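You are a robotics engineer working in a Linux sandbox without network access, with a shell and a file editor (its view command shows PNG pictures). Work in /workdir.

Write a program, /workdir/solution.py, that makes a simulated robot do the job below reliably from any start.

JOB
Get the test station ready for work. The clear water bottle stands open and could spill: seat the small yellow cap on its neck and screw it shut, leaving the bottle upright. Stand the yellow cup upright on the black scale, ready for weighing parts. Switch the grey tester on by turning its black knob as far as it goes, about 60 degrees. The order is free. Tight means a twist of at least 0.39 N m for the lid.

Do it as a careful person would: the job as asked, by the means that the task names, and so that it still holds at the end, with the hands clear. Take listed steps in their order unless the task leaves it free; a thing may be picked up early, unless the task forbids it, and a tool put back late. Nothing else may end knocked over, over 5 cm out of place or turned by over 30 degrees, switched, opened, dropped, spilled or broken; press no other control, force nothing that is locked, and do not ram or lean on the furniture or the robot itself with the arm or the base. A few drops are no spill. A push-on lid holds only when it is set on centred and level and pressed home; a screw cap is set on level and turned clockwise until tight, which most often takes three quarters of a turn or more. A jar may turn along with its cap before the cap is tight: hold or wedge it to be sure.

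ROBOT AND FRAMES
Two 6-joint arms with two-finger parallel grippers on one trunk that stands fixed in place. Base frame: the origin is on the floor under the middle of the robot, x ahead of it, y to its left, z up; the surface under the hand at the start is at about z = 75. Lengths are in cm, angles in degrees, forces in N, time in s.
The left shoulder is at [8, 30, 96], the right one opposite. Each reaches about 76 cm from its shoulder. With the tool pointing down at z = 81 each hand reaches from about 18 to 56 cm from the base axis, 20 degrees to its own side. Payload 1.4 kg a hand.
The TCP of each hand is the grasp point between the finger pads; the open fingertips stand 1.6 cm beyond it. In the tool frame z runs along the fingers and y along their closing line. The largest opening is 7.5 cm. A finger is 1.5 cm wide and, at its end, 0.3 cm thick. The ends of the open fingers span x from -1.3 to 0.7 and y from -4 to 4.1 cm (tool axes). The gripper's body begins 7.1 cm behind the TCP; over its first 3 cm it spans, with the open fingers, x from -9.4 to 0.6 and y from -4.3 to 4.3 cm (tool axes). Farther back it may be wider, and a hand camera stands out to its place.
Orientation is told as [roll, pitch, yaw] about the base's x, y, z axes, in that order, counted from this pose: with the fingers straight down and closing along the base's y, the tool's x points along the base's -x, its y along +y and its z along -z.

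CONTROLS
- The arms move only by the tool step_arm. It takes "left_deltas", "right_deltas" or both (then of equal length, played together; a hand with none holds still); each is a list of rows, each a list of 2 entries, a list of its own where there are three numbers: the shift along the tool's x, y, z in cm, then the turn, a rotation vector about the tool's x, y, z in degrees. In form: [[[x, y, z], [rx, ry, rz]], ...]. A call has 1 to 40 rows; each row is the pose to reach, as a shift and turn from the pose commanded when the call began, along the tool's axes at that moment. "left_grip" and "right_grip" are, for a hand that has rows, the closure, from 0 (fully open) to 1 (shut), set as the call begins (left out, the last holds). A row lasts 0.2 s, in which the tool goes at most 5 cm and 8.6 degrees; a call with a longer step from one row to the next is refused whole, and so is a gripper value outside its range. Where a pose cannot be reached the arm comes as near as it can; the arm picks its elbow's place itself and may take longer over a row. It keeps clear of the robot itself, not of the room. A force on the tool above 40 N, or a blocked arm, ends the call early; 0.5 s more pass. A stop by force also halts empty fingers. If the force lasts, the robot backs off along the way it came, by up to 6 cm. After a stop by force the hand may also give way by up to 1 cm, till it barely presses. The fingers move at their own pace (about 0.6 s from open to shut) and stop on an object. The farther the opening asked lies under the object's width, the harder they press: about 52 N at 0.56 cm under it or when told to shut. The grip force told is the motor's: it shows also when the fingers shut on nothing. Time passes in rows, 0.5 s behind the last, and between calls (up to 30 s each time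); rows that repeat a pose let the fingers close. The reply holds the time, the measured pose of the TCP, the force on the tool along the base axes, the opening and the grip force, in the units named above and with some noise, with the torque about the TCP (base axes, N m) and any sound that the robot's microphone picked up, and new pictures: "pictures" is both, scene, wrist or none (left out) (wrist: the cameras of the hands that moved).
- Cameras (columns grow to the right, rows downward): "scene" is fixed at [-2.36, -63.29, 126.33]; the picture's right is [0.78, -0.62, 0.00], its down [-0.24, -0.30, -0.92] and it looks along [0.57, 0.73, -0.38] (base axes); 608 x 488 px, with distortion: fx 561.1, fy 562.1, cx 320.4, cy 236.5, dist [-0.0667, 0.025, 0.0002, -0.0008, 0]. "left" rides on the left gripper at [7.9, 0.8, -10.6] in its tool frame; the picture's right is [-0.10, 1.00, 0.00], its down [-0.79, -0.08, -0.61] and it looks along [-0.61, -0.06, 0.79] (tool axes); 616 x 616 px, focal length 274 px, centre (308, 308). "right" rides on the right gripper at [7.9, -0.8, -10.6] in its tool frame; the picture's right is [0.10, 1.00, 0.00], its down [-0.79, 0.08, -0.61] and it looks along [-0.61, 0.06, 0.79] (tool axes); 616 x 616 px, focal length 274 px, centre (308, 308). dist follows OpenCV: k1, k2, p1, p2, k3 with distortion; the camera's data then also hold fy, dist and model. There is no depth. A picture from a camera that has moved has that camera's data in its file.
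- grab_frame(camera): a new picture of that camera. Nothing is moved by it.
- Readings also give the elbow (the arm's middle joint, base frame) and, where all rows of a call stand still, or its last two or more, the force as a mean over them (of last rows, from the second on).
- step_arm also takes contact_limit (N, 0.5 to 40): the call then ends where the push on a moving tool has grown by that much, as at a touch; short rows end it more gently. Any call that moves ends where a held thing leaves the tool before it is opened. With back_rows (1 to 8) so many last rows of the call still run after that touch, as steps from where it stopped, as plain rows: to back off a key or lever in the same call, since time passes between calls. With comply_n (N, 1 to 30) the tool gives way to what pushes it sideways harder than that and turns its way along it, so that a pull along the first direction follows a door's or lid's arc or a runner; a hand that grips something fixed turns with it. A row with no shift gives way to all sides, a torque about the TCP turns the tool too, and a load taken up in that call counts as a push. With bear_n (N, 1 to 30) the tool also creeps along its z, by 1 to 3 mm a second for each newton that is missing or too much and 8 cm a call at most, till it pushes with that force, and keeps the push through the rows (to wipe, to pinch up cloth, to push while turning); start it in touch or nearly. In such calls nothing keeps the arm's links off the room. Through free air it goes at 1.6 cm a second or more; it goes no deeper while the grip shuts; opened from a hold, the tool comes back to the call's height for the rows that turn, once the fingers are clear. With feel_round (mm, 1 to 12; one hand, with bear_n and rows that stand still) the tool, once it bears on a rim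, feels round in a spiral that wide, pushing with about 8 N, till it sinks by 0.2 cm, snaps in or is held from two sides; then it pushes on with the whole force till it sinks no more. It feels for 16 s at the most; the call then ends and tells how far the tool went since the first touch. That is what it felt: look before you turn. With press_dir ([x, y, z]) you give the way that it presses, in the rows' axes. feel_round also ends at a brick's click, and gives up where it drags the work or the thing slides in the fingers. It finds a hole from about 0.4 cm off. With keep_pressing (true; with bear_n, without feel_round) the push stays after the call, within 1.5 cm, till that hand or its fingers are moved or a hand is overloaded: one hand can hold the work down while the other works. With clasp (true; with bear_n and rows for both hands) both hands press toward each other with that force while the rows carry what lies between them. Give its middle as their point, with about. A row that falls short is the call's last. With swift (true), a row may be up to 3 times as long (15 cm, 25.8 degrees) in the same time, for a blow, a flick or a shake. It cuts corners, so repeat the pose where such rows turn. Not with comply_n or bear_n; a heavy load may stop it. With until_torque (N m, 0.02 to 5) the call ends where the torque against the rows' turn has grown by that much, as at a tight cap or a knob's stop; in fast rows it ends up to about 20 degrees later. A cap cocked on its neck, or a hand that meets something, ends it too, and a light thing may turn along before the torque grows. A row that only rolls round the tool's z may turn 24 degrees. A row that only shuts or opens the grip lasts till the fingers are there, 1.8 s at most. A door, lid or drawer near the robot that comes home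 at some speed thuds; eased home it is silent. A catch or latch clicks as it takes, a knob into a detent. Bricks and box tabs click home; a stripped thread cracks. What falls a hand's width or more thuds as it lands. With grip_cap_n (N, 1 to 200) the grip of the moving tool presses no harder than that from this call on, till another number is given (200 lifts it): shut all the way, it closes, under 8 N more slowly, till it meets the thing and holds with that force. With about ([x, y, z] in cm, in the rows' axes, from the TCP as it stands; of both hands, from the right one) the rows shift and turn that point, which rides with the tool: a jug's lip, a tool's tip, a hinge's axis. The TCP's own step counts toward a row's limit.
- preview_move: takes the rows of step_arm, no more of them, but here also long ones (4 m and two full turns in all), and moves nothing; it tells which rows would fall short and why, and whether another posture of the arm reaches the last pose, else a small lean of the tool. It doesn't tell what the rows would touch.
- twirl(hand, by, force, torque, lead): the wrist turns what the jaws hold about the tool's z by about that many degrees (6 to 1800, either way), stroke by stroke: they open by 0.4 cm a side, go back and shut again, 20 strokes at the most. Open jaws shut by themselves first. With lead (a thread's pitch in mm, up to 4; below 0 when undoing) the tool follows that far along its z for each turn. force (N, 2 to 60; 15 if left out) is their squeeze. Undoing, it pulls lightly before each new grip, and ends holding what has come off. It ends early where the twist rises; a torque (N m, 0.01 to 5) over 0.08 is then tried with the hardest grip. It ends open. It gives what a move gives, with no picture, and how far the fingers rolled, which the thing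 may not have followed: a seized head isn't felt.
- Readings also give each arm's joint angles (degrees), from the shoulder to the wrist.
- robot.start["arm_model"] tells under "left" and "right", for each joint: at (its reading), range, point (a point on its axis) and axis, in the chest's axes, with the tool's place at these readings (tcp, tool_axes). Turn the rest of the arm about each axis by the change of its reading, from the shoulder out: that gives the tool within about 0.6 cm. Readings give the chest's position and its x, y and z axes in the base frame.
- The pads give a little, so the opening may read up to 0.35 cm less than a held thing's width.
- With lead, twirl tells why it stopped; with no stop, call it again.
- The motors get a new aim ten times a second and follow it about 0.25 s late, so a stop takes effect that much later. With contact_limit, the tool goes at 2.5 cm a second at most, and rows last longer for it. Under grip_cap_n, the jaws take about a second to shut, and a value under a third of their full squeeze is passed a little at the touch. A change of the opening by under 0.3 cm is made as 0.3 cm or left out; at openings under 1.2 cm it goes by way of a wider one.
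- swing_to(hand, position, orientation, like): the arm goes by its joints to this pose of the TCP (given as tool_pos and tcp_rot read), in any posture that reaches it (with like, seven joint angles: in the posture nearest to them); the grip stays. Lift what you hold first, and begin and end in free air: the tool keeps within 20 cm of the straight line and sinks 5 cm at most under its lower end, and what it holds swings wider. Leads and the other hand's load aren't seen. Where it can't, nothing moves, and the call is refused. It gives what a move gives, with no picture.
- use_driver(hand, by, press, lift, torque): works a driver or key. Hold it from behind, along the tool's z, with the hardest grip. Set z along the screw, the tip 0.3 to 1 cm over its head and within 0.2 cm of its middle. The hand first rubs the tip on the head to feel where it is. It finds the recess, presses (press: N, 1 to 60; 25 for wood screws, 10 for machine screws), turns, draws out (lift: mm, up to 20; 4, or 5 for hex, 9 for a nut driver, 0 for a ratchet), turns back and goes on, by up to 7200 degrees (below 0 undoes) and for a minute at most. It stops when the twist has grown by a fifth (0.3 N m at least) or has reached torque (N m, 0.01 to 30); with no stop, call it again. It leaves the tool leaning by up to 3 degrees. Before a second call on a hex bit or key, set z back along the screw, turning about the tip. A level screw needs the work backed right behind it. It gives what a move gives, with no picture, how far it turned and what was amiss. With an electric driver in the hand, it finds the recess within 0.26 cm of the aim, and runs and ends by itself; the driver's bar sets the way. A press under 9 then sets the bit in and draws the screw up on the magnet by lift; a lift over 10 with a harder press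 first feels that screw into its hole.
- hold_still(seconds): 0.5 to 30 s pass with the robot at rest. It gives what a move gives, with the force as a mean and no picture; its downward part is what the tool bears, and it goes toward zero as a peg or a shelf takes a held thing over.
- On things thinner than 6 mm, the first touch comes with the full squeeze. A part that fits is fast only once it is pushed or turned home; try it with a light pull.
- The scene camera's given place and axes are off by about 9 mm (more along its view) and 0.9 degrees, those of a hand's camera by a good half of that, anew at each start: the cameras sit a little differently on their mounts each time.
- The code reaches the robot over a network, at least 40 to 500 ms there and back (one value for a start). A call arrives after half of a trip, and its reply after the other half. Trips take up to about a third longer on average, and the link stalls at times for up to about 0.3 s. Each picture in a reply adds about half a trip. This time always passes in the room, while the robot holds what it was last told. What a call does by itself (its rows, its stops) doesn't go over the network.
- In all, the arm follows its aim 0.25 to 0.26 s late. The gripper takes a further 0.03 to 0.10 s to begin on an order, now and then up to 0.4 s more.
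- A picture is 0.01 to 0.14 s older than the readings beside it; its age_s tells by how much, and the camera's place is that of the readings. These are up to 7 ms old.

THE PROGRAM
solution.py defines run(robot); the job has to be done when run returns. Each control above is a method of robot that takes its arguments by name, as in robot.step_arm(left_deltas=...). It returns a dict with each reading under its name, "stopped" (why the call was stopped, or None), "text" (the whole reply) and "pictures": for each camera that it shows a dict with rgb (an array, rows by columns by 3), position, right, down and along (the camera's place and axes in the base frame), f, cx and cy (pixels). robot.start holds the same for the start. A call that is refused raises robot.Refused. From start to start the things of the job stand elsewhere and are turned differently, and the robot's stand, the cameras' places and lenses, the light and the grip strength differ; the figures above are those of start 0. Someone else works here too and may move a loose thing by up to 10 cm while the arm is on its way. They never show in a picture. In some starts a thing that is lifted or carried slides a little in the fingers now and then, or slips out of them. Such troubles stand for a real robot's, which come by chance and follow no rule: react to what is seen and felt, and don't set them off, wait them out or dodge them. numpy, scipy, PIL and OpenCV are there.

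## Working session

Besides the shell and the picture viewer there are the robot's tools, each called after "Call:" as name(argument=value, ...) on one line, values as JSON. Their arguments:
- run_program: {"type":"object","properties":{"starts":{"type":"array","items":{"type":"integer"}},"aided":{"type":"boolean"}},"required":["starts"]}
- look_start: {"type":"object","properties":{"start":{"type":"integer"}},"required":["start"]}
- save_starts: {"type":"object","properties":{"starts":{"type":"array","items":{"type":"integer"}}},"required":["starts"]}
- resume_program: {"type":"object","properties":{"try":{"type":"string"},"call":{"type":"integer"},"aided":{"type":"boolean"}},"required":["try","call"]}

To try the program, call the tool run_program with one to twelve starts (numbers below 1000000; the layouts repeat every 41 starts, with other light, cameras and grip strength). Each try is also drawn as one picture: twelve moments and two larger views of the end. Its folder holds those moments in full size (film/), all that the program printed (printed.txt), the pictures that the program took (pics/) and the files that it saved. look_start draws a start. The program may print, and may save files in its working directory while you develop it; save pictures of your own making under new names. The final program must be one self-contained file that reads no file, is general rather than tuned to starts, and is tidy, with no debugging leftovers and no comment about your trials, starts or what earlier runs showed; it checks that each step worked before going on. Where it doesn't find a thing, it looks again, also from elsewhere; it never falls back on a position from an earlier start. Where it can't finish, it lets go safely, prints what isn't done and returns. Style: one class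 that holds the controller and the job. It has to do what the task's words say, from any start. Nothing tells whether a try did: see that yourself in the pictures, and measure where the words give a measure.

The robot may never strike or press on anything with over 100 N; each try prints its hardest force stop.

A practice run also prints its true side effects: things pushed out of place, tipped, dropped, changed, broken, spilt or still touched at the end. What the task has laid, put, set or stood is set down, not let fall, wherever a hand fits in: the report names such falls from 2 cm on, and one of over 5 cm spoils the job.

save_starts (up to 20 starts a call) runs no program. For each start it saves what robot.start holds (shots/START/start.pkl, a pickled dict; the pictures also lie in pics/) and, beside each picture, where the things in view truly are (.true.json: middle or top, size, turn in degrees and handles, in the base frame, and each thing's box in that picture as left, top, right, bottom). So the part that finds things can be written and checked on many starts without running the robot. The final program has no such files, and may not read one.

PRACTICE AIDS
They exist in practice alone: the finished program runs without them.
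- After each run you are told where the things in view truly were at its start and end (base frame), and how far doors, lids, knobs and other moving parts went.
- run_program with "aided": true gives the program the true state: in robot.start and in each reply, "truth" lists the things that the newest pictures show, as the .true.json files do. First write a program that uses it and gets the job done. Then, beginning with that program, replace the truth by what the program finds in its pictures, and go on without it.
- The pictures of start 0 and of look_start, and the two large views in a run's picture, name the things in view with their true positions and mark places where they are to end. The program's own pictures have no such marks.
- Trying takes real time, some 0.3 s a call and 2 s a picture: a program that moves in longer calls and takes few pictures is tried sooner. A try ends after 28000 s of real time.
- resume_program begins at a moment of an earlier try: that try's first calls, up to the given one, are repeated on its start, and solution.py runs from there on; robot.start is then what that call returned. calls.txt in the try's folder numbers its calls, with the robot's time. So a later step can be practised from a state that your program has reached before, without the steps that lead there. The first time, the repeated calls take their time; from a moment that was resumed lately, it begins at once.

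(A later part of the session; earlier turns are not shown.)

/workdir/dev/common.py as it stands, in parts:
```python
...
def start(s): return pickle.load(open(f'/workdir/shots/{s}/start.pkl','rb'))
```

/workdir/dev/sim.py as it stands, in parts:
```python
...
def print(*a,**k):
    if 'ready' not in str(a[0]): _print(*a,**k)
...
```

```bash
cd /workdir && sed -n 1,520p src/e_steps.py
```

```text
    # Taking and putting down

    def hand_with(self, name):
        return next((hand for hand in SIDE if self.held[hand] == name), None)

    def best_heading(self, hand, name, grasp, feet, first=0, **options):
        """For each foot, the cost and the heading of the best way in to a thing there, from its first stop on."""
        feet = np.reshape(feet, (-1, 1, 3))
        radial = bearing(feet - arm_base(hand))
        headings = radial + np.arange(-90, 91, 3.0 if name == "cap" else 6.0)
        least = {name: None, "moved " + name: None, "scale": 0.3, "bottle": 0.4}
        if self.held[hand]:
            least.update(scale=-1.0, table=-0.6)
        stops = way_in(name, placed(grasp, feet, headings))[..., first:, :]
        cost = self.risk(hand, stops, least, gap=GRIPS[name][0], **options).mean(-1) + ((headings - radial) / 60) ** 2
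        return cost.min(1), headings[np.arange(len(feet)), cost.argmin(1)]

    def come_in(self, hand, name, grasp, heading):
        """Brings the open fingers round a thing, looking at it from each stop of the way."""
        self.grip(hand, GRIPS[name][0])
        for k, go in enumerate((self.travel, self.reach)):
            go(hand, way_in(name, placed(grasp, self.foot(name), heading))[k])
            if name == "bottle":
                # From so low only the label shows, so the hand above keeps an eye on the neck.
                self.look(hand)
                self.sight(OTHER[hand], "neck")
            else:
                self.sight(hand, name)
            if name == "cap" and k == 0:
                self.cap_open = bool(cap_shade(self.view[hand], self.foot(name)) > 0.13)
        self.way_out[hand] = [self.pose(hand)]
        self.reach(hand, placed(grasp, self.foot(name), heading))

    def take(self, hand, name, grasp, heading):
        self.come_in(hand, name, grasp, heading)
        self.grasp[hand], self.held[hand] = grasp_of(self.pose(hand), self.foot(name)), name
        self.squeeze(hand)

    def squeeze(self, hand):
        """Shuts the fingers on the thing to hold; on the neck only once the cap is felt there."""
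        name = self.held[hand]
        _, thinnest, widest, force = GRIPS[name]
        for gap in (2.6, 0.0) if name == "neck" else (0.0,):
            self.grip(hand, gap, force)
            if not thinnest < self.gap(hand) < widest:
                raise RuntimeError(f"the fingers have missed the {name}")

    def lift(self, hand):
        self.way_out[hand], self.lifted[hand] = [], True
        self.move(hand, shifted(self.pose(hand), 4.2 * UP), 0.5)
        self.check_grasp(hand)

    def let_go(self, hand):
        name, self.held[hand], self.lifted[hand] = self.held[hand], None, False
        self.grip(hand, GRIPS[name][0])
        self.way_out[hand] = [way_in(name, self.pose(hand))[1]]
        self.withdraw(hand)

    def low_grasp(self, hand):
        """The grasp to set a thing down with: the cap leans a little rather than the camera meeting the bench."""
        grasp = self.grasp[hand]
        return leaned(grasp, [0, max(grasp[4] - 46, 0), 0]) if self.held[hand] == "cap" else grasp

    def put_down(self, hand, spots, extra=0.0):
        """Sets the held thing on the best of these spots, each with its extra cost."""
        name = self.held[hand]
        for _ in range(2):
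            cost, headings = self.best_heading(hand, name, self.low_grasp(hand), spots, first=1)
            spot, heading = chosen(zip(cost + extra, spots, headings), f"the {name} can't be set down as it is held")
            self.travel(hand, placed(self.low_grasp(hand), spot + 2.4 * UP, heading), 1.2)
            self.check_grasp(hand)
        down = placed(self.low_grasp(hand), spot, heading)
        self.reach(hand, shifted(down, 0.8 * UP), within=0.25)
        self.move(hand, shifted(down, (-0.8 if name == "cup" else -0.1) * UP), 0.2, free=False)
        self.state, self.doubt = self.afresh(name, spot, 0.0, spot[2] - TABLE)
        self.let_go(hand)
        self.sight(hand, name)

    # The tester

    def push_poses(self, end, angles, farther=0.0, higher=0.2):
        """Poses by which the shut fingertips push the knob's upper (1) or lower (-1) end clockwise."""
        corner = 0.7 * abs(facing(angles[..., 0], angles[..., 1], angles[..., 2])[..., None, :, 0])
        height = KNOB_HEIGHT + end * 0.95 + higher
        points = (PUSH_WAY[:, :3] + corner * [-1, 1, 0]) * [1, end, 1] + [-farther, 0, height]
        tips = np.outer(PUSH_WAY[:, 3] + FINGERTIP[2], UP)
        return posed(self.point("tester", points), (angles + [self.heading("tester"), 0, 0])[..., None, :], tips)

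    def push_plans(self):
        """The fingers push with their edge, coming from the front, or with their end, coming from the side."""
        around = block(np.arange(-20, 21, 5.0), np.arange(-15, 21, 5.0), np.arange(-20, 21, 10.0))
        for hand, end, (usual, extra) in itertools.product(SIDE, (-1, 1), (((22, 65, 85), 0.0), ((68, 62, -85), 3.0))):
            angles = (around + usual) * [-end, 1, -end]
            cost = self.risk(hand, self.push_poses(end, angles), {"tester": 0.1}, gap=0.0, other=()).mean(-1)
            cost += extra + (norm(around) / 20) ** 2
            yield cost.min(), hand, end, angles[cost.argmin()]

    def knob_view(self, hand, near):
        """A pose at or close to the given one from which the camera has the knob's face before it."""
        knob = self.point("tester", KNOB_HEIGHT * UP)
        angles = block(np.arange(-50, 51, 10.0) + self.heading("tester"), (45, 55, 65), np.arange(-90, 91, 30.0))
        poses = np.vstack([near] + [posed(knob, angles, (2.0, 0.0, far)) for far in (7.0, 11.0)])
        sight = unit(knob - self.camera(hand, self.solve(hand, poses))["place"]) @ about(2, self.heading("tester"))
        cost = self.risk(hand, poses) + np.sqrt(span(change(near, poses))) + 100 * np.maximum(0.75 - sight[:, 0], 0)
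        return poses[cost.argmin()]

    def knob_angle(self, hand):
        """How far the knob's white pointer stands from OFF in the last picture."""
        angles = np.arange(-20.0, 81.0)
        stripe = block((-1.72,), (-0.18, 0.0, 0.18), np.linspace(0.4, 1.05, 6))
        tail = block((-1.72,), (-0.12, 0.0, 0.12), np.linspace(-1.1, 0.1, 6))
        middles = block((0.0,), *[np.linspace(-0.24, 0.24, 9)] * 2) + KNOB_HEIGHT * UP
        points = np.vstack([stripe, tail]) @ flip(about(0, angles - 30)) + middles[:, None, None]
        pixels = project(self.view[hand], self.point("tester", points))
        level = sample(self.view[hand]["grey"], pixels).reshape(len(middles), len(angles), 6, 6).mean(-1)
        score = level[..., 1] - level[..., [0, 2]].min(-1) / 2 - level[..., 3:].mean(-1) / 2
        score = (score * in_sight(self.view[hand], pixels).all(-1)).max(0)
        return angles[score.argmax()] if score.max() > 15 else np.nan

    def knob_is_on(self, hand, near):
        """The knob is seen at its stop, or nearly there after its detent has clicked."""
        self.travel(hand, self.knob_view(hand, near))
        self.sight(hand, "tester")
        return self.knob_angle(hand) > (48 if self.clicks else 56)

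    def push_knob(self, hand, end, angles, farther, higher, force):
        for k, go in enumerate((self.travel, self.reach)):
            go(hand, self.push_poses(end, angles, farther, higher)[k])
            self.look(hand)
        clear, _, start, touch, done, back = self.push_poses(end, angles, farther, higher)
        self.way_out[hand] = [clear, back]
        self.reach(hand, start)
        self.move(hand, touch, 0.3, free=False)
        self.press(hand, np.linspace(touch, done, 12), force * unit((done - touch)[:3]), rise=12)
        self.withdraw(hand)

    def switch_on(self):
        self.find("bottle", "tester")
        hand, end, angles = chosen(self.push_plans(), "no arm reaches the knob")
        self.park(OTHER[hand])
        self.grip(hand, 0.0, 20.0)
        pushes = list(PUSHES)
        while not self.knob_is_on(hand, self.push_poses(end, angles)[0]):
            if not pushes:
                raise RuntimeError("the knob does not go to its stop")
            self.push_knob(hand, end, angles, *pushes.pop(0))

    # The cup

    def cup_on_pan(self):
        return norm(self.foot("cup") - self.point("scale", PAN_MIDDLE)) < 4.8 and self.foot("cup")[2] > TABLE + 1

    def pan_spots(self, hand):
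        """Places on the pan from its middle toward the arm, with what each costs."""
        middle, short = self.point("scale", PAN_MIDDLE), np.arange(0, 4.6, 0.5)
        spots = middle + np.outer(short, unit((arm_base(hand) - middle) * [1, 1, 0]))
        return spots, 2.0 * short + 6.0 * np.maximum(short - 3, 0) ** 2

    def cup_plans(self):
        for hand, side, pitch in itertools.product(SIDE, (-1, 1), (25, 35, 45, 55, 62, 68, 74, 78)):
            grasp, (spots, extra) = rim_grasp(side, pitch), self.pan_spots(hand)
            cost, heading = self.best_heading(hand, "cup", grasp, self.foot("cup"), other=())
            extra += self.best_heading(hand, "cup", grasp, spots, first=1, other=())[0]
            yield cost[0] + extra.min() + ((pitch - 35) / 25) ** 2, hand, grasp, heading[0]

    def weigh_cup(self):
        self.find("bottle", "scale", "cup")
        hand = self.hand_with("cup")
        if not hand:
            if self.cup_on_pan():
                return
            hand, grasp, heading = chosen(self.cup_plans(), "no arm can take the cup to the scale")
            self.park(OTHER[hand])
            self.take(hand, "cup", grasp, heading)
            self.lift(hand)
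        self.put_down(hand, *self.pan_spots(hand))
        if not self.cup_on_pan():
            raise RuntimeError("the cup does not stand on the pan")

    def confirm_cup(self):
        if not self.hand_with("cup"):
            self.search("cup")
        self.weigh_cup()

    # The bottle

    def holds(self, hand):
        """Costs and headings, the best first, at which a hand can hold the bottle."""
        turns = np.arange(-72, 73, 6.0)
        headings = bearing(self.foot("bottle") - arm_base(hand)) + turns
        poses = way_in("bottle", placed(BOTTLE_GRASP, self.foot("bottle"), headings))
        least = {"bottle": None, "moved bottle": None, "cap": None}
        cost = self.risk(hand, poses, least, gap=MAX_GAP, other=()).mean(-1) + (turns / 40) ** 2
        return [(cost[k], headings[k]) for k in np.argsort(cost) if np.isfinite(cost[k])]

    def twist_plans(self, hand, pitch):
        """Headings for the hand that holds the bottle, and the first and last one of this hand's strokes."""
        headings = bearing(self.foot("bottle") - arm_base(hand)) + np.arange(100, -101, -5.0)
        poses = way_in("neck", placed(neck_grasp(pitch), self.foot("bottle"), headings))
        for extra, hold in self.holds(OTHER[hand])[:7:2]:
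            other = self.solve(OTHER[hand], placed(BOTTLE_GRASP, self.foot("bottle"), hold)), MAX_GAP
            least = {"bottle": None, "moved bottle": None, "cap": None}
            cost = self.risk(hand, poses, least, gap=GRIPS["neck"][0], other=other).mean(-1)
            cost += extra + ((pitch - 42) / 8) ** 2
            yield min((cost[i:i + n].mean() + (15 - n) ** 2 / 8, hand, pitch, hold, headings[i], headings[i + n - 1])
                      for n in range(7, 15) for i in range(len(headings) - n))

    def cap_plans(self):
        """Where the bottle stands close to the cap, the hand may lean away from it."""
        for hand, pitch in itertools.product(SIDE, CAP_PITCHES):
            twist = min(self.twist_plans(hand, pitch), default=[np.inf])[0]
            for lean in (0, -5, 5, -10, 10):
                grasp = leaned(shifted(cap_grasp(pitch), 0.035 * abs(lean) * UP), [lean, 0, 0])
                cost, heading = self.best_heading(hand, "cap", grasp, self.foot("cap"), other=())
                yield cost[0] + twist + (lean / 3) ** 2, hand, grasp, heading[0]

    def tipping_plans(self, carrier):
        """For each hand, the best bare place and heading at which it can tip the cap from side to side."""
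        spots = self.bare_spots()
        carrying = self.best_heading(carrier, "cap", self.low_grasp(carrier), spots, first=1, other=())[0]
        for hand, turn in itertools.product(SIDE, (-100, -80, -60, 60, 80, 100)):
            headings = bearing(spots - arm_base(hand)) + turn
            poses = np.stack([tipping(spots, headings, *stop) for stop in ((0, 7), (0, 0), (45, 2.5), (90, 1))], 1)
            cost = carrying + self.risk(hand, poses, {"cap": None}, gap=6.0, other=()).mean(1)
            yield cost.min(), hand, spots[cost.argmin()], headings[cost.argmin()]

    def tip_cap(self, hand, heading, turn, rest):
        """Lifts the cap a little, tips it, lets it go at the height where it rests, and swings the open hand back."""
        foot = self.foot("cap")
        self.move(hand, tipping(foot, heading, 0, 2.5), 0.5)
        self.move(hand, tipping(foot, heading, turn, 2.5), 2.0)
        self.reach(hand, tipping(foot, heading, turn, rest + 0.3))
        self.move(hand, tipping(foot, heading, turn, rest - 0.3), 0.15, free=False)
        self.grip(hand, 6.0)
        self.move(hand, tipping(foot, heading, 45, 1.6), 1.5)
        self.move(hand, tipping(foot, heading, 0, 1.6), 1.5)

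    def turn_cap_over(self, carrier):
        """Takes the cap to a bare place, stands it on its edge, takes it anew and tips it on to its open side."""
        hand, spot, heading = chosen(self.tipping_plans(carrier), "there is no room to turn the cap over")
        self.put_down(carrier, spot[None])
        self.park(OTHER[hand])
        self.take(hand, "cap", cap_grasp(CAP_PITCHES[-1]), heading)
        if self.cap_open:
            self.tip_cap(hand, heading, 90, CAP_RADIUS - CAP_HEIGHT / 2)
            self.reach(hand, tipping(self.foot("cap"), heading, 0, 0.45))
            self.squeeze(hand)
            self.tip_cap(hand, heading, 70, 0.4)
            self.unsettle("cap", 1.0)
        self.let_go(hand)

    def fetch_cap(self):
        """Ends with the cap in a hand, its open side down."""
        for _ in range(3):
            if not self.hand_with("cap"):
                self.find("cap")
                hand, grasp, heading = chosen(self.cap_plans(), "no arm can take the cap to the bottle")
                self.park(OTHER[hand])
                self.take(hand, "cap", grasp, heading)
                self.grasp[hand] = squared(self.grasp[hand])
                self.lift(hand)
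            if not self.cap_open:
                return
            self.turn_cap_over(self.hand_with("cap"))
        raise RuntimeError("the cap stays open side up")

    def on_neck(self, hand, heading, lift=0.0):
        """The poses with these headings in which the hand holds the cap that far above its seat."""
        height = CAP_SEATED * (self.held[hand] == "cap") + lift
        return placed(self.grasp[hand], self.foot("neck") + height * UP, heading)

    def neck_gap(self, hand):
        return cap_gap(self.frame(hand, self.photograph(hand)), self.foot("neck"))

    def check_seat(self, hand):
        self.cap_seated = bool(self.neck_gap(hand) < SEATED_GAP)
        self.lifted[hand] = not self.cap_seated
        return self.cap_seated

    def seat_way(self, hand, heading, more, farther):
        """The poses by which the held cap goes on to the neck."""
        seat = self.foot("neck") + about(2, heading) @ [farther, 0, CAP_SEATED]
        return np.array([placed(leaned(self.grasp[hand], [0, -dip * (1 + more), 0]),
                                seat + about(2, heading) @ [ahead, 0, lift], heading) for ahead, lift, dip in SEAT_WAY])

    def seat_cap(self, hand, first, last):
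        """Hooks the cap's dipped edge behind the neck, levels it so that it sinks on, and starts the thread."""
        first = next((heading for heading in np.arange(first, last + 10, -10.0)
                      if self.allowed(hand, shifted(self.seat_way(hand, heading, 0.3, 0.0), -0.5 * UP))), first)
        self.way_out[hand] = [self.on_neck(hand, first, 4.0)]
        for seating in SEATINGS:
            for lift in (4.0, 1.8):
                self.reach(hand, self.on_neck(hand, first, lift))
                self.sight(hand, "neck")
                self.check_grasp(hand, anew=False)
            over, *way = self.seat_way(hand, first, *seating)
            self.reach(hand, over, 0.3)
            self.move(hand, way[0], 0.25, free=False)
            self.press(hand, np.vstack([np.linspace(a, b, 10)[1:] for a, b in zip(way, way[1:])]), -1.0 * UP, rise=4)
            if self.check_seat(hand):
                self.stroke(hand, first, last, until_torque=0.45)
                if self.check_seat(hand):
                    return
                self.stroke(hand, self.pose(hand)[3], first)
        raise RuntimeError("the cap does not sink on the neck")

    def stroke(self, hand, first, last, **options):
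        """Turns the cap between two headings, bearing down on it lightly."""
        headings = np.linspace(first, last, int(abs(last - first) / 3) + 2)
        return self.press(hand, self.on_neck(hand, headings), -2.0 * UP, rise=1, **options)

    def twist(self, hand):
        """The twist between cap and bottle, as both arms feel it."""
        return (self.now[hand + "_torque"][2] - self.now[OTHER[hand] + "_torque"][2]) / 2

    def turn_cap(self, hand, first, last):
        """Makes one stroke, step by step; it ends early, and tells the twist, once that is well over what is asked."""
        headings, twists = np.linspace(first, last, int((first - last) / 8) + 2), [0.0]
        for before, after in zip(headings, headings[1:]):
            self.stroke(hand, before, after)
            twists.append(self.twist(hand))
            # A twist that is high but rises no more means that the fingers slip.
            if twists[-1] > TIGHT or min(twists[-3:]) > TIGHT - 0.14:
                self.move(hand, self.on_neck(hand, self.pose(hand)[3] + 1, -0.2), free=False)
                return max(twists)
        return None

    def tighten(self, hand, pitch, first, last):
        """Takes a deep hold of the cap and turns it, again and again, till it is both felt and seen to be home."""
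        self.held[hand], self.grasp[hand] = "neck", neck_grasp(pitch)
        for _ in range(12):
            self.grip(hand, GRIPS["neck"][0])
            self.unsettle("neck", 0.3)
            self.study(hand, self.photograph(hand), ["neck"])
            self.follow(hand, self.on_neck(hand, np.linspace(self.pose(hand)[3], first, 11)))
            self.study(hand, self.photograph(hand), ["neck"])
            self.reach(hand, self.on_neck(hand, first), within=0.3)
            self.squeeze(hand)
            twist = self.turn_cap(hand, first, last)
            if twist and self.neck_gap(hand) < HOME_GAP:
                print(f"The cap is home, with a twist of {twist:.2f} N m.")
                return
        raise RuntimeError("the cap does not get tight")

    def come_to_neck(self):
        """Plans the work on the bottle and brings the hand that is to turn the cap above the neck."""
        hand = self.hand_with("cap")
        choices = [(hand, self.grasp[hand][4])] if hand else itertools.product(SIDE, CAP_PITCHES)
        plans = (plan for choice in choices for plan in self.twist_plans(*choice))
        hand, pitch, hold, first, last = chosen(plans, "the bottle is not within reach of both arms")
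        self.park(OTHER[hand])
        self.travel(hand, way_in("neck", placed(neck_grasp(pitch), self.foot("bottle"), first))[0])
        self.known["neck"] = self.known["bottle"]
        self.sight(hand, "neck")
        return hand, pitch, hold, first, last

    def close_bottle(self):
        self.find("bottle")
        if not self.hand_with("cap") and (self.cap_seated or not self.attempt(self.find, "cap")):
            self.cap_seated = bool(self.neck_gap(self.come_to_neck()[0]) < RIM_GAP)
            self.forget("cap", self.foot("bottle"))
        if not self.cap_seated:
            self.fetch_cap()
        hand, pitch, hold, first, last = self.come_to_neck()
        self.take(OTHER[hand], "bottle", BOTTLE_GRASP, hold)
        self.unsettle("neck", 1.0)
        if self.cap_seated:
            self.come_in(hand, "neck", neck_grasp(pitch), first)
        else:
            self.seat_cap(hand, first, last)
        self.tighten(hand, pitch, first, last)
        self.let_go(hand)
        self.let_go(OTHER[hand])
        self.sight(hand, "neck")

    # The whole job

    def free_hands(self, keep=None):
        """Takes the hands out of tight places and sets down or lets go of all but the thing to keep."""
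        for hand in sorted(SIDE, key=lambda h: self.held[h] == "bottle"):
            if self.held[hand] and not self.lifted[hand]:
                self.let_go(hand)
            self.withdraw(hand)
        for hand, name in self.held.items():
            if name:
                self.check_grasp(hand)
                if name != keep:
                    spots = np.vstack([self.foot(name), self.bare_spots()])
                    self.put_down(hand, spots, norm(spots - self.foot(name)) / 2)

    def attempt(self, step, *arguments):
        try:
            step(*arguments)
        except (RuntimeError, ValueError, self.robot.Refused) as trouble:
            print(f"Trouble: {trouble}.")
            return False
        return True

    def achieve(self, name, step):
        """Tries a step a few times; its own thing stays in the hand, but is taken anew for the third try."""
        return any(self.attempt(self.free_hands, keep) and self.attempt(step) for keep in (name, name, None, name))

    def work(self):
        """Does the three parts, gives those that failed a second round, and looks at the light cup once more."""
        self.attempt(self.survey)
        for name in THINGS:
            self.attempt(self.find, name)
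        self.first_places = {name: self.foot(name) for name in POSTS if name in self.known}
        steps = (("tester", self.switch_on), ("cup", self.weigh_cup), ("cap", self.close_bottle))
        done = {name: self.achieve(name, step) for name, step in steps}
        done.update((name, self.achieve(name, step)) for name, step in steps[::2] if not done[name])
        done["cup"] = self.achieve("cup", self.confirm_cup)
        self.attempt(self.free_hands)
        for hand in SIDE:
            self.attempt(self.park, hand)
        lacks = [lack for name, lack in LACKS.items() if not done[name]]
        print("Not done: " + "; ".join(lacks) + "." if lacks else "The test station is ready.")


def run(robot):
    Job(robot).work()
```

```bash
cd /workdir && cat src/d_move.py; sed -n 1,80p dev/hooks.py
```

```text
    # What the arms must keep clear of

    def body(self, hand, q, gap):
        """Centres and radii of spheres that fill the arm, the hand and a cup in it."""
        tcp, axes, (shoulder, elbow, knuckle, wrist, motor) = self.tool(hand, q)
        spheres = [(FINGER + [0, gap / 2, 0, 0]) * [1, side, 1, 1] for side in (-1, 1)]
        spheres.append(HAND_BODY * [1, SIDE[hand], 1, 1])
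        if self.held[hand] == "cup":
            grasp, (heights, radii) = self.grasp[hand], CUP_FILL.T
            spheres.append(np.c_[(np.outer(heights, UP) - grasp[:3]) @ axes_of(grasp), radii])
        spheres = np.vstack(spheres)
        links = [shoulder + t * (elbow - shoulder) for t in (0.35, 0.7, 1.0)]
        links += [elbow + t * (knuckle - elbow) for t in (0.2, 0.4, 0.6, 0.8, 1.0)] + [wrist, motor]
        centres = np.concatenate([tcp[..., None, :] + spheres[:, :3] @ flip(axes), np.stack(links, -2)], -2)
        return centres, np.r_[spheres[:, 3], 4.0, 4.0, 5.0, 5.0, 4.5, 4.0, 3.8, 4.0, 3.3, 3.3]

    def distances(self, hand, points, other):
        """How far these points are from each obstacle; other is the other arm's joints and opening, if it counts."""
        found = {"table": points[..., 2] - TABLE, "stand": box_distance(points, 0.0, 0.0, *STAND)}
        if other:
            centres, radii = self.body(OTHER[hand], *other)
            squares = (points ** 2).sum(-1)[..., None] - 2 * points @ centres.T + (centres ** 2).sum(1)
            found["arm"] = (np.sqrt(abs(squares)) - radii).min(-1)
        for name, posts in POSTS.items():
            if name in self.known and self.held[hand] != name:
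                found[name] = np.min([post_distance(points, self.foot(name), *post) for post in posts], 0)
                if name != "cap" and name not in self.held.values():
                    found["moved " + name] = np.maximum(post_distance(points, self.foot(name), 13.0, posts[-1][1]), 0)
        for name, boxes in BOXES.items():
            if name in self.known:
                found[name] = np.min([box_distance(points, self.foot(name), self.heading(name), *b) for b in boxes], 0)
        if "bottle" not in self.known:
            found["unseen bottle"] = np.where(points[..., 0] > 20, points[..., 2] - TABLE - BOTTLE_HEIGHT, 50.0)
        return found

    def clearances(self, hand, q, gap=None, other=None):
        """The room left to each obstacle for any array of joint readings, and how low the arm then is."""
        centres, radii = self.body(hand, q, self.gap(hand) if gap is None else gap)
        other = (self.joints(OTHER[hand]), self.gap(OTHER[hand])) if other is None else other
        found = {name: far - radii for name, far in self.distances(hand, centres, other).items()}
        room = {name: far.min(-1) for name, far in found.items()}
        room["joints"], room["stretch"] = joint_slack(q), q[..., 2] - JOINT_LOW[2]
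        room["mount"] = (norm(centres - arm_base(hand) + 6.0 * UP) - radii)[..., :-10].min(-1) - 10.5
        return room, (np.clip(1 - found["table"] / CLUTTER_HEIGHT, 0, 1) ** 2).mean(-1)

    def risk(self, hand, poses, least=None, **options):
        """A cost for each pose, infinite where it can't be taken; least sets some margins anew or lifts them."""
        if poses.size > 6000:
            flat = poses.reshape(-1, 6)
            costs = [self.risk(hand, some, least, **options) for some in np.split(flat, range(1000, len(flat), 1000))]
            return np.concatenate(costs).reshape(poses.shape[:-1])
        least, q = least or {}, self.solve(hand, poses)
        able = joint_slack(q) >= least.get("joints", 0.0)
        room, lowness = self.clearances(hand, q[able], **options)
        cost = np.full(able.shape, np.inf)
        cost[able] = lowness * 4.0 * (self.held[hand] != "cup")
        for name, far in room.items():
            needed, wished, weight = MARGINS[name]
            needed = least.get(name, needed)
            if needed is not None:
                cost[able] += np.where(far < needed, np.inf, weight * np.maximum(1 - far / wished, 0) ** 2)
        return cost

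    def route(self, hand, goal):
        """The stops of a cheap clear way to a pose, by ever wider detours; a cup in the hand is kept upright."""
        start = self.pose(hand)
        ends = self.clearances(hand, self.solve(hand, np.array([start, goal])))[0]
        least = {name: min(MARGINS[name][0] - 3 * (name == "joints"), far.min() - 0.3) for name, far in ends.items()}
        for count, width in ((25, 1.6), (8, 1.6), (8, 2.5), (16, 2.5), (8, 3.5), (50, 2.0)):
            stops = start + self.random.choice([0, 0, 0.3, 0.5, 0.7, 1, 1], (600, 1)) * change(start, goal)
            offsets = self.random.normal(size=stops.shape) * [4, 4, 12, 20, 15, 15]
            offsets[:, 2] = abs(offsets[:, 2])
            offsets[:, :2] += unit((arm_base(hand) - stops[:, :3])[:, :2]) * self.random.uniform(0, 14, (600, 1))
            if self.held[hand] == "cup":
                offsets *= [2, 2, 0.4, 1, 0, 0]
            stops = stops + offsets * self.random.uniform(0.1, width, (600, 1))
            lifts = [shifted(end, np.outer([4, 9, 15, 22], UP)) for end in (start, goal)]
            stops = np.vstack(lifts + [stops[stops[:, 4] > 8]])
            risk = self.risk(hand, stops, least)
            usable = np.flatnonzero(np.isfinite(risk))
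            usable = np.union1d(usable[:2 * count], usable[np.argsort(risk[usable])[:count]])
            way = self.link(hand, np.vstack([start, stops[usable], goal]), np.r_[0.0, risk[usable], 0.0], least)
            if way is not None:
                return way
        raise RuntimeError(f"the {hand} arm finds no clear way")

    def link(self, hand, stops, risk, least):
        """The cheapest chain of straight legs from the first stop to the last; legs are checked only as needed."""
        length = span(change(stops[:, None], stops))
        cost, checked = 8 + length * (1 + (risk[:, None] + risk) / 3), np.zeros(length.shape, bool)
        for _ in range(300):
            total, before = dijkstra(cost, indices=0, return_predecessors=True)
            if np.isinf(total[-1]):
                break
            way = [len(stops) - 1]
            while way[0]:
                way.insert(0, before[way[0]])
            legs = [(i, j) for i, j in zip(way, way[1:]) if not checked[i, j]]
            if not legs:
                return stops[way[1:]]
            for i, j in legs:
                poses = stops[i] + np.linspace(0, 1, int(length[i, j] / 1.5) + 3)[:, None] * change(stops[i], stops[j])
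                cost[i, j] = cost[j, i] = 8 + length[i, j] * (1 + self.risk(hand, poses, least).mean())
                checked[i, j] = checked[j, i] = True
        return None

    # Moving

    def rows(self, hand, aims):
        """The shifts and turns that take the tool from its commanded pose to each of these joint aims."""
        tcp, axes, _ = forward(hand, np.vstack([self.aim[hand], aims]))
        return {hand + "_deltas": np.stack([(tcp[1:] - tcp[0]) @ axes[0], rotvec(axes[0].T @ axes[1:])], 1).tolist()}

    def allowed(self, hand, poses):
        """Whether the robot's own guard against hitting itself lets the hand go through these poses."""
        return "fall short" not in self.robot.preview_move(**self.rows(hand, self.solve(hand, poses)))["text"]

    def command(self, hand, aims, **options):
        """Sends joint aims as rows, split where a row would be too long, and tells why they were stopped, if so."""
        aims = np.vstack([self.aim[hand], aims])
        tcp, axes, _ = forward(hand, aims)
        size = np.maximum(norm(np.diff(tcp, axis=0)) / 4.5, norm(rotvec(flip(axes[:-1]) @ axes[1:])) / 7.8)
        aims = np.vstack([np.linspace(a, b, int(n) + 2)[1:] for a, b, n in zip(aims, aims[1:], size)])
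        for batch in np.split(aims, range(40, len(aims), 40)):
            self.now = self.robot.step_arm(**self.rows(hand, batch), **options)
            self.clicks += "click" in self.now["text"]
            self.aim[hand], stopped = batch[-1], self.now["stopped"]
            if stopped or "out of reach" in self.now["text"]:
                for moved in SIDE if stopped else (hand,):
                    self.aim[moved], self.adrift[moved] = self.joints(moved), True
                if "torque grew" not in (stopped or ""):
                    self.regain(hand)
                short = norm(forward(hand, batch[-1])[0] - self.now[hand + "_tool_pos"])
                return stopped or ("a pose is out of reach" if short > 2.5 else None)

    def regain(self, hand):
        """After a stop or a row that fell short the commanded pose is unknown; this sets it to the measured one."""
        with contextlib.suppress(self.robot.Refused):
            self.robot.swing_to(hand=hand, position=self.now[hand + "_tool_pos"],
                                orientation=self.now[hand + "_tcp_rot"], like=self.now[hand + "_joint angles"])
            self.aim[hand], self.adrift[hand] = self.joints(hand), False

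    def drive(self, hand, track, free=True, **options):
        """Goes through joint readings, leading each joint by its friction.

        A free move teaches the friction anew and must not be stopped; one in touch tells why it was, if so.
        """
        if free and self.adrift[hand]:
            self.regain(hand)
        q, track = self.joints(hand), np.clip(track, JOINT_LOW - JOINT_SPARE, JOINT_HIGH + JOINT_SPARE)
        self.trim[hand] *= np.exp(-norm(track[-1] - q) / 80)
        lead, way, aims = self.aim[hand] - q, np.zeros(6), []
        for target, step in zip(track, np.diff(np.vstack([q, track]), axis=0)):
            low, high = np.outer([-1, 1], dead_band(target)) + self.trim[hand]
            way = np.clip(way + 12 * step, -1, 1)
            lead = np.clip(lead + 6 * step * (high - low), low, high)
            aims.append(target + lead)
        stopped = self.command(hand, aims, **options)
        if stopped and free:
            raise RuntimeError(f"the {hand} arm was stopped: {stopped}")
        if free:
            miss = np.clip(self.joints(hand) - track[-1], -0.8, 0.8) * (abs(way) > 0.99)
            self.trim[hand] -= miss * (0.4 + np.outer([-0.2, 0.2], way))
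        return stopped

    def track(self, hand, poses):
        """The joint readings that come nearest to these poses, which must be all but within reach."""
        track = np.clip(self.solve(hand, poses), JOINT_LOW - JOINT_SPARE, JOINT_HIGH + JOINT_SPARE)
        if norm(self.tool(hand, track)[0] - poses[:, :3]).max() > 2.0:
            raise RuntimeError(f"a pose lies beyond the {hand} arm's reach")
        return track

    def follow(self, hand, poses, **options):
        return self.drive(hand, self.track(hand, poses), **options)

    def press(self, hand, poses, force, rise=6, **options):
        """Goes through poses in touch with something, the fingertips' push rising to this force over some rows."""
        track = self.track(hand, poses)
        tcp, axes, _ = self.tool(hand, track[:, None] + np.vstack([np.zeros(6), np.eye(6)]))
        tips = tcp + FINGERTIP[2] * axes[..., 2]
        give = np.degrees((tips[:, 1:] - tips[:, :1]) @ force / 100) / STIFFNESS
        share = np.minimum(np.arange(1, len(track) + 1) / rise, 1)[:, None]
        return self.drive(hand, track + share * give, free=False, **options)

    def move(self, hand, goal, pace=1.0, **options):
        """Goes straight to a pose, easing in and out, by about pace centimetres a row."""
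        start = self.pose(hand)
        step = change(start, goal)
        t = np.linspace(0, 1, int(span(step * [1, 1, 1, 2, 2, 2]) / pace) + 4)[1:, None]
        self.follow(hand, start + step * (t * t * (3 - 2 * t) + np.sin(t * np.pi / 2)) / 2, **options)

    def reach(self, hand, goal, pace=0.6, within=0.15):
        """Goes straight to a pose and makes up for what is missed, chiefly with the joints that stick least."""
        self.move(hand, goal, pace)
        for _ in range(3):
            q = self.joints(hand)
            tcp, axes, _ = self.tool(hand, np.vstack([q, q + np.eye(6)]))
            misses = np.c_[tcp - goal[:3], 0.07 * rotvec(axes @ axes_of(goal).T)]
            if norm(misses[0]) < within:
                return
            slope, damping = misses[1:] - misses[0], np.diag([0.05, 0.45, 0.3, 0.05, 0.05, 0.05]) ** 2
            step = -np.linalg.solve(slope @ slope.T + damping, slope @ misses[0])
            self.drive(hand, q + np.outer([0.5, 1, 1], step * (abs(step) > 0.07)))

    def travel(self, hand, goal, pace=2.4, within=0.5):
        if span(change(self.pose(hand), goal)) > within:
            for stop in self.route(hand, goal):
                self.move(hand, stop, pace)

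    def withdraw(self, hand):
        """Takes the hand back out of a tight place by the way that it came in."""
        if self.way_out[hand]:
            self.loosen(hand)
        while self.way_out[hand]:
            self.move(hand, self.way_out[hand].pop(), 0.8, free=False)

    def park(self, hand):
        self.withdraw(hand)
        self.travel(hand, PARKED * MIRROR[hand], within=3.0)

    def grip(self, hand, gap, force=30.0):
        self.command(hand, [self.aim[hand]], **{hand + "_grip": 1 - gap / MAX_GAP, "grip_cap_n": force})

    # Looking

    def photograph(self, hand):
        self.command(hand, [self.aim[hand]], pictures="wrist")
        return self.now["pictures"][hand]["rgb"]

    def loose_names(self):
        return [name for name in THINGS if not (self.hand_with(name) or name == "cap" and self.cap_seated)]

    def look(self, hand):
        return self.study(hand, self.photograph(hand), self.loose_names())

    def survey(self):
        """Lifts both hands above the bottle's height, sweeps the bench and learns how the cameras sit."""
        for hand in SIDE:
            pose = self.pose(hand)
            start = np.r_[pose[:3], 0.0, 0.0, 0.0]
            goal = np.r_[pose[:2], max(pose[2], 102.5), 0.0, 28.0 if pose[0] < 45 else 36.0, 0.0]
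            self.follow(hand, np.linspace(start, goal, 9)[1:])
        for hand in SIDE:
            replies = [self.robot.start]
            for pose in SURVEY * MIRROR[hand]:
                self.move(hand, pose, 2.8)
                self.photograph(hand)
                replies.append(self.now)
            images = [reply["pictures"][hand]["rgb"] for reply in replies]
            self.mount[hand] = fit_mount(hand, images)
            for self.now, image in zip(replies, images):
                self.study(hand, image, self.loose_names(), wary=True)
            self.move(hand, PARKED * MIRROR[hand], 2.8)

    def find(self, *names):
        for name in names:
            if name not in self.known:
                self.search(name)

    def search(self, name):
        """Looks for a thing from ever new places, first about where it last was, till it is seen."""
        spots = block(np.arange(15, 91, 3.0), np.arange(-78, 79, 3.0), (TABLE,))
        hope = 0.02 + np.exp(-norm(spots - self.foot(name)) ** 2 / 300)
        heights = np.vstack([piece["points"] for piece in SHAPES[name]])[:, 2]
        poses, worth = {}, {}
        for hand in (hand for hand in SIDE if not self.held[hand]):
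            grid = np.array(list(itertools.product(
                (22, 32, 42, 52), range(-10, 66, 15), (104,), range(-70, 71, 28), (15, 30, 45), (0,))), float)
            poses[hand] = (grid * MIRROR[hand])[np.isfinite(self.risk(hand, grid * MIRROR[hand], other=()))]
            hidden, rows = gripper_mask(self.mount[hand], self.gap(hand)), []
            for q in self.solve(hand, poses[hand]):
                view = dict(self.camera(hand, q), hidden=hidden)
                shown = [in_sight(view, project(view, spots + z * UP)) for z in (heights.min(), heights.max())]
                rows.append(shown[0] * shown[1] * np.clip((55 - norm(spots - view["place"])) / 25, 0, 1))
            worth[hand] = np.array(rows)
        for _ in range(12 if worth else 0):
            hand = max(worth, key=lambda h: (worth[h] @ hope).max())
            best = (worth[hand] @ hope).argmax()
            if not self.held[OTHER[hand]]:
                self.park(OTHER[hand])
            hope = hope * (1 - 0.7 * worth[hand][best])
            worth[hand][best] = 0
            if np.isfinite(self.risk(hand, poses[hand][best])):
                self.travel(hand, poses[hand][best])
                if name in self.look(hand):
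                    return
        raise RuntimeError(f"the {name} is nowhere to be seen")

    def sight(self, hand, name):
        """Looks at the thing to be worked on, twice if need be, and gives up the plan if it is elsewhere."""
        was = self.foot(name)
        for _ in range(2):
            if name in self.study(hand, self.photograph(hand), [name] if name == "neck" else self.loose_names()):
                if norm(self.foot(name) - was) > 2.0:
                    raise RuntimeError(f"the {name} has been moved")
                return
            self.loosen(hand)
            self.unsettle(name, 0.4)
        self.forget(name, was)
        raise RuntimeError(f"the {name} is not where it was")

    def check_grasp(self, hand, anew=True):
        """Makes sure that the held thing is still there, and measures how it now sits in the fingers."""
        name, grasp = self.held[hand], self.grasp[hand]
        if anew:
            self.look(hand)
        view = dict(self.view[hand], place=self.mount[hand][0], axes=self.mount[hand][1])
        foot = -grasp[:3] @ axes_of(grasp)
        for spread in (0.6, 1.5):
            # The fingers hide the cap's sides, so the picture tells only how high it sits.
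            fit = fit_shape(view, SHAPES[name], foot, axes_of(grasp).T, spread, (6.0, 6.0, 6.0), name == "cap")
            if trust(name, fit):
                lean = np.cross(axes_of(grasp)[2], fit["axes"][:, 2])
                noise = 0.08 if name == "cap" else 0.04
                axes = rotation(np.degrees(lean) * np.clip(norm(lean) / noise - 1, 0, 1)) @ axes_of(grasp).T
                foot = fit["foot"] + (fit["axes"] - axes) @ fit["points"].mean(0)
                self.grasp[hand] = grasp_of(pose_of(-foot @ axes, axes.T), np.zeros(3))
                return
        if self.gap(hand) < GRIPS[name][1]:
            self.forget(name, self.pose(hand))
            self.held[hand], self.lifted[hand] = None, False
            raise RuntimeError(f"the {name} has slipped out of the fingers")


# ---- development hooks ----
import pickle as _pk, time as _tm, traceback as _tb
np.set_printoptions(precision=2, suppress=True, linewidth=250)
_LOG = []
_NAMES = {'cap': 'lid', 'cup': 'plastic cup', 'bottle': 'water bottle', 'neck': 'water bottle', 'tester': 'tester power knob', 'scale': 'bench scale'}
_N = [0]
def say(*a):
    with open('log.txt', 'a') as f: print(' '.join(str(x) for x in a).replace('  ', ' ').replace('[ ', '['), file=f)
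def _truth(J, n):
    for t in J.now.get('truth') or []:
        if t['name'] == _NAMES[n]: return t
def _wrap(name, after=None, before=None):
    f = getattr(Job, name)
    def g(self, *a, **k):
        if before: before(self, a, k)
        t = _tm.process_time()
        try: r = f(self, *a, **k)
        except RuntimeError as e:
            if not getattr(e, 'told', 0): say('!!', name, e); e.told = 1
            raise
        if after: after(self, a, k, r, _tm.process_time() - t)
        return r
    g.__name__ = name; setattr(Job, name, g)
def _cmd(J, a, k, r, t):
    h = a[0]; n = J.now
    if 'pictures' in k: _events(J)
    _LOG.append(dict(n=_N[0], hand=h, now={x: v for x, v in n.items() if x != 'pictures'}, pics={c: p['rgb'] for c, p in (n.get('pictures') or {}).items()}, aim=dict(J.aim), state=J.state.copy(), doubt=J.doubt.copy(), held=dict(J.held), grasp=dict(J.grasp), mount=dict(J.mount), known=dict(J.known)))
    extra = [l for l in n["text"].split("\n") if l and not l.startswith(("head pan", "stops so far", 'left_', 'right_', 'chest', 'time_s', 'left joints', 'right joints', 'pict', 'truth'))]
    if extra: say('   TEXT', _N[0], extra)
    if h + '_grip' in k: say(_N[0], f"{n['time_s']:.0f}s grip", h[0], round((1 - k[h + '_grip']) * 7.5, 1), '->', n[h + '_finger_gap'], n[h + '_gripper_force'])
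def _fol(J, a, k, r, t):
    h = a[0]; n = J.now; p = J.pose(h); a = (h, [pose_of(*J.tool(h, a[1][-1])[:2])], len(a[1]))
    say(_N[0], f"{n['time_s']:.0f}s go", h[0], p.round(1), 'miss', change(a[1][-1], p)[:3], change(a[1][-1], p)[3:].round(1), 'F', np.round(n[h + '_ft_force']).astype(int), 'Tz', n[h + '_torque'][2], n[OTHER[h] + '_torque'][2], 'gap', n[h + '_finger_gap'], r or '', *[l for l in n['text'].split('\n') if l.startswith('heard')])
_FUSE = []
def _fuse(J, a, k, r, t): _FUSE.append(f"{a[1]}:{a[2]['support'].min():.1f}:{r[0]:.0f}")
def _study(J, a, k, r, t):
    out = []
    for n in r:
        tr = _truth(J, n)
        out.append(n + (str((J.foot(n) - tr.get('pivot', tr['centre']))[:2]) if tr else str(J.foot(n)[:2].round(1))))
    say(_N[0], '  look', a[0][0], *out, '|', *_FUSE); _FUSE.clear()
    for n in ('cap', 'cup', 'bottle', 'tester'):
        tr = _truth(J, n)
        if tr and (n in J.held.values() or n == 'cap' and J.cap_seated or n == 'tester' and tr['now']) and n in _WATCH: say('      true', n, tr.get('centre'), tr.get('yaw'), tr.get('tilt'), tr.get('now', ''))
_WATCH = ('cap', 'cup', 'bottle')
_wrap('command', _cmd); _wrap('drive', _fol); _wrap('fuse', _fuse); _wrap('study', _study)
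for _n in dir(Job):
    if _n in ('neck_gap', 'knob_angle', 'route', 'turn_cap', 'allowed', 'regain') or _n.startswith(('judge', 'measure')):
        _wrap(_n, lambda J, a, k, r, t, _n=_n: say(_N[0], '  ' + _n, f'{t:.1f}s', len(r) if _n == 'route' else r, (_truth(J, 'tester') or {}).get('now', '') if _n == 'knob_angle' else ''))
    if _n in ('switch_on', 'weigh_cup', 'close_bottle', 'search', 'take', 'put_down', 'let_go', 'push_knob', 'fetch_cap', 'tighten', 'seat_cap', 'right_cup', 'turn_cap_over'):
        _wrap(_n, None, lambda J, a, k, _n=_n: say('==', _n, *[x for x in a[:4] if np.ndim(x) < 2]))
def _chk(J, a, k, r, t):
    h = a[0]; g = J.grasp[h]; n = J.held[h]; c = np.array([0, 0, {'cap': .65, 'cup': 5, 'bottle': 10.6}[n]]); tr = _truth(J, n); tcp, ax, _ = J.tool(h)
    say(_N[0], '  grasp', n, 'est', (c - g[:3]) @ axes_of(g), 'true', (np.array(tr['centre']) - tcp) @ ax if tr else '', g[4:].round(1))
_wrap('check_grasp', _chk)
_chosen = chosen
def chosen(plans, c):
    plans = list(plans); say('  plan', c[:30], round(min([p[0] for p in plans] + [np.inf]), 1), end := ''); r = _chosen(plans, c); say('      ', *[np.round(x, 1) if not isinstance(x, str) else x for x in r]); return r
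_shade = cap_shade
def cap_shade(view, foot):
    v = _shade(view, foot); say('shade', round(float(v), 2)); return v
_LAST = {}
def _events(J):
    for t in J.now.get('truth') or []:
        n = {'lid': 'cap', 'plastic cup': 'cup', 'water bottle': 'bottle'}.get(t['name'])
        if n:
            c = np.array(t['centre'])
            if n in _LAST and n not in J.held.values() and not _LAST[n][2] and norm(c - _LAST[n][0]) > 0.8: say('EVENT', n, 'moved', _LAST[n][0], '->', c, 'tilt', t.get('tilt'), 'calls', _LAST[n][1], _N[0])
            _LAST[n] = c, _N[0], n in J.held.values()
    for n in J.held.values():
        if n in _LAST: _LAST[n] = _LAST[n][:2] + (True,)
class _Robot:
    def __init__(s, r): s.r = r; s.start = r.start; s.Refused = r.Refused
    def __getattr__(s, n):
        def f(**k):
            _N[0] += 1
            return getattr(s.r, n)(**k)
        return f
```

```bash
cd /workdir && cmp solution.py dev/final_051.py && cat > solution.py <<'EOF'
def run(robot):
    print(robot.start["stopped"])
    print(robot.start["text"])
EOF
```

```text
(no output)
```

Call:
resume_program(try="051_start720772", call=34)

```text
start 720772: the program ran to its end; ended at 83 s after 0 calls; force stops 1, the hardest at 40 N; side effects: tester power is still touched; picture: runs/052_start720772/film.png
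truly, at the start (base frame, cm): plastic cup middle [47.5, -13.1, 80.0], turned 123.0 degrees; bench scale pan top [75.8, -17.0, 76.8], turned -90.0 degrees; tester power knob middle [72.1, 2.8, 79.0], turned to 0.0 degrees (shut 0.0, open 60.0); water bottle middle [35.4, -12.0, 85.6], turned 145.0 degrees; switch wire middle [43.6, 32.3, 75.1]; first switch lever middle [40.0, 37.1, 75.3], turned to -0.0 degrees (shut 0.0, open 16.0); micro switch middle [40.0, 38.5, 75.3], turned -90.0 degrees; micro switch middle [46.1, 38.2, 75.4], turned -91.0 degrees; lid middle [45.0, 14.0, 75.6], turned -90.0 degrees; test switch middle [60.0, -28.5, 75.3], turned -90.0 degrees; switch wire middle [43.2, 50.3, 75.1]; switch wire middle [47.0, 49.4, 75.2]; switch wire middle [45.8, 50.7, 75.3]; black wire middle [62.4, 26.1, 75.3]; ferrite core middle [63.1, 34.0, 75.7], turned -87.0 degrees; black wire middle [62.1, 39.9, 75.4]
truly, at the end (base frame, cm): plastic cup middle [47.5, -13.1, 80.0], turned 123.0 degrees; bench scale pan top [75.8, -17.0, 76.8], turned -90.0 degrees; tester power knob middle [72.1, 2.8, 79.0], turned to 60.0 degrees (shut 0.0, open 60.0); water bottle middle [35.4, -12.0, 85.6], turned 145.0 degrees; plug block middle [69.4, 18.8, 75.4], turned -91.0 degrees; plug block middle [73.3, 19.3, 75.4], turned -86.0 degrees; plug block middle [65.3, 19.3, 75.4], turned -86.0 degrees; plug block middle [61.7, 18.8, 75.7], turned -91.0 degrees; switch wire middle [60.9, -14.2, 75.1]; bench scale middle [74.0, -17.0, 75.9], turned -90.0 degrees; insulating tape middle [92.0, 0.0, 75.9], turned -90.0 degrees; switch wire middle [59.1, -14.2, 75.1]; tester cord middle [84.4, 21.3, 75.8]; black wire middle [70.4, 26.1, 75.3]; red wire middle [72.1, 26.4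, 75.3]; red wire middle [64.1, 26.4, 75.3]
truly, parts that move: tester power knob turns from 0 (shut) to 60 (open) degrees: 0 at the start, 0 to 60 on the way, 60 at the end; first switch lever turns from 0 (shut) to 16 (open) degrees: -0 at the start, -0 to -0 on the way, -0 at the end; bench scale tare button slides from 0 (shut) to 2 (open) mm: -0 at the start, -0 to -0 on the way, -0 at the end
stopped in row 8 (left hand): the force on the tool passed its limit at 40 N (the readings are from after the stop); the commanded pose is now the measured one
time_s: 82.5
left_tool_pos: [71.18, 2.97, 81.02]
left_tcp_rot: [-65.0, -8.2, 66.3]
left_ft_force: [1.7, -0.3, -0.5]
left_torque: [0.01, -0.03, 0.05]
left_finger_gap: 0.0
left_gripper_force: 0.1
left_joint angles: [18.7, 71.8, 0.0, 61.8, -18.9, 88.9, 80.4]
left_elbow: [31.6, 21.31, 104.2]
right_tool_pos: [30.59, -37.8, 103.59]
right_tcp_rot: [2.2, -21.6, -15.4]
right_ft_force: [0.9, 0.2, 0.1]
right_torque: [-0.01, -0.02, -0.01]
right_finger_gap: 7.5
right_gripper_force: 0.0
right_joint angles: [-19.3, -12.0, 0.0, 102.6, 67.9, 86.4, -3.7]
right_elbow: [2.69, -28.89, 121.8]
left joints allow a turn about the tool's z of: [200.0, -30.0]
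chest position: [-0.01, 0.0, 96.0]
chest axes: [[1.0, -0.0001, 0.0], [0.0001, 1.0, 0.0], [0.0, 0.0, 1.0]]
heard: click
stops so far: 1, the hardest at 40 N
stopped in row 8 (left hand): the force on the tool passed its limit at 40 N (the readings are from after the stop); the commanded pose is now the measured one
```

Call:
resume_program(try="051_start720772", call=40)

```text
start 720772: the program ran to its end; ended at 98 s after 0 calls; force stops 1, the hardest at 40 N; side effects: none; picture: runs/053_start720772/film.png
truly, at the start (base frame, cm): plastic cup middle [47.5, -13.1, 80.0], turned 123.0 degrees; bench scale pan top [75.8, -17.0, 76.8], turned -90.0 degrees; tester power knob middle [72.1, 2.8, 79.0], turned to 0.0 degrees (shut 0.0, open 60.0); water bottle middle [35.4, -12.0, 85.6], turned 145.0 degrees; switch wire middle [43.6, 32.3, 75.1]; first switch lever middle [40.0, 37.1, 75.3], turned to -0.0 degrees (shut 0.0, open 16.0); micro switch middle [40.0, 38.5, 75.3], turned -90.0 degrees; micro switch middle [46.1, 38.2, 75.4], turned -91.0 degrees; lid middle [45.0, 14.0, 75.6], turned -90.0 degrees; test switch middle [60.0, -28.5, 75.3], turned -90.0 degrees; switch wire middle [43.2, 50.3, 75.1]; switch wire middle [47.0, 49.4, 75.2]; switch wire middle [45.8, 50.7, 75.3]; black wire middle [62.4, 26.1, 75.3]; ferrite core middle [63.1, 34.0, 75.7], turned -87.0 degrees; black wire middle [62.1, 39.9, 75.4]
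truly, at the end (base frame, cm): plastic cup middle [47.5, -13.1, 80.0], turned 123.0 degrees; bench scale pan top [75.8, -17.0, 76.8], turned -90.0 degrees; tester power knob middle [72.1, 2.8, 79.0], turned to 60.0 degrees (shut 0.0, open 60.0); water bottle middle [35.4, -12.0, 85.6], turned 145.0 degrees; micro switch middle [40.0, 38.5, 75.3], turned -90.0 degrees; switch wire middle [43.6, 32.3, 75.1]; lid middle [45.0, 14.0, 75.6], turned -90.0 degrees; test switch middle [60.0, -28.5, 75.3], turned -90.0 degrees; batch card middle [62.0, -44.0, 75.1], turned -86.0 degrees; black wire middle [62.4, 26.1, 75.3]
truly, parts that move: tester power knob turns from 0 (shut) to 60 (open) degrees: 0 at the start, 0 to 60 on the way, 60 at the end; first switch lever turns from 0 (shut) to 16 (open) degrees: -0 at the start, -0 to -0 on the way, -0 at the end
None
time_s: 98.2
left_tool_pos: [29.93, 38.01, 103.93]
left_tcp_rot: [1.9, -25.5, 12.3]
left_ft_force: [0.1, -1.2, -2.2]
left_mean force: [0.21, -1.26, -2.23]
left_torque: [0.06, -0.05, 0.07]
left_finger_gap: 0.0
left_gripper_force: 0.0
left_joint angles: [-18.0, -16.8, 0.0, 106.4, 64.9, 89.5, -5.1]
left_elbow: [0.6, 28.3, 121.3]
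right_tool_pos: [30.6, -37.77, 103.58]
right_tcp_rot: [2.2, -21.6, -15.2]
right_ft_force: [-0.2, -0.6, -0.3]
right_mean force: [0.07, -0.13, 0.07]
right_torque: [0.0, 0.0, 0.03]
right_finger_gap: 4.5
right_gripper_force: 0.0
right_joint angles: [-19.2, -11.9, 0.0, 102.6, 67.9, 86.3, -3.7]
right_elbow: [2.71, -28.9, 121.81]
right joints allow a turn about the tool's z of: [130.0, -120.0]
chest position: [-0.01, 0.0, 96.0]
chest axes: [[1.0, 0.0, 0.0], [0.0, 1.0, 0.0], [0.0, 0.0, 1.0]]
stops so far: 1, the hardest at 40 N
```

```bash
cd /workdir && cp dev/final_051.py solution.py && md5sum solution.py && grep -n "PUSHES\|PUSH_WAY" -A4 src/c_job.py | head -40
```

```text
d24e46f83d36028de08f8f3aca5fdc39  solution.py
51:PUSH_WAY = np.array([[-0.8, 2.0, 0.0, 6.0], [-0.8, 2.0, 0.0, 2.0], [-0.4, 2.0, 0.0, 0.0], [-0.4, 0.6, 0.0, 0.0],
52-                     [-0.4, -0.6, 0.0, 0.0], [-1.4, 0.6, 0.0, 1.0]])
53-
54-# Push after push: how much farther from the tester's face and how much higher that way runs, and the force.
55:PUSHES = ((0.05, 0.2, 9.0), (0.25, 0.0, 11.0), (0.1, 0.35, 12.0), (0.4, 0.1, 12.0), (0.0, 0.0, 14.0), (0.2, 0.2, 14.0))
56-
57-# The cap's way on to the neck: how far ahead of its seat and above it it is, and how far its near edge dips.
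58-SEAT_WAY = ((-1.0, 1.3, 10.0), (-1.0, 0.5, 10.0), (0.7, 0.3, 10.0), (0.6, 0.1, 0.0), (0.0, 0.1, 0.0))
59-
```

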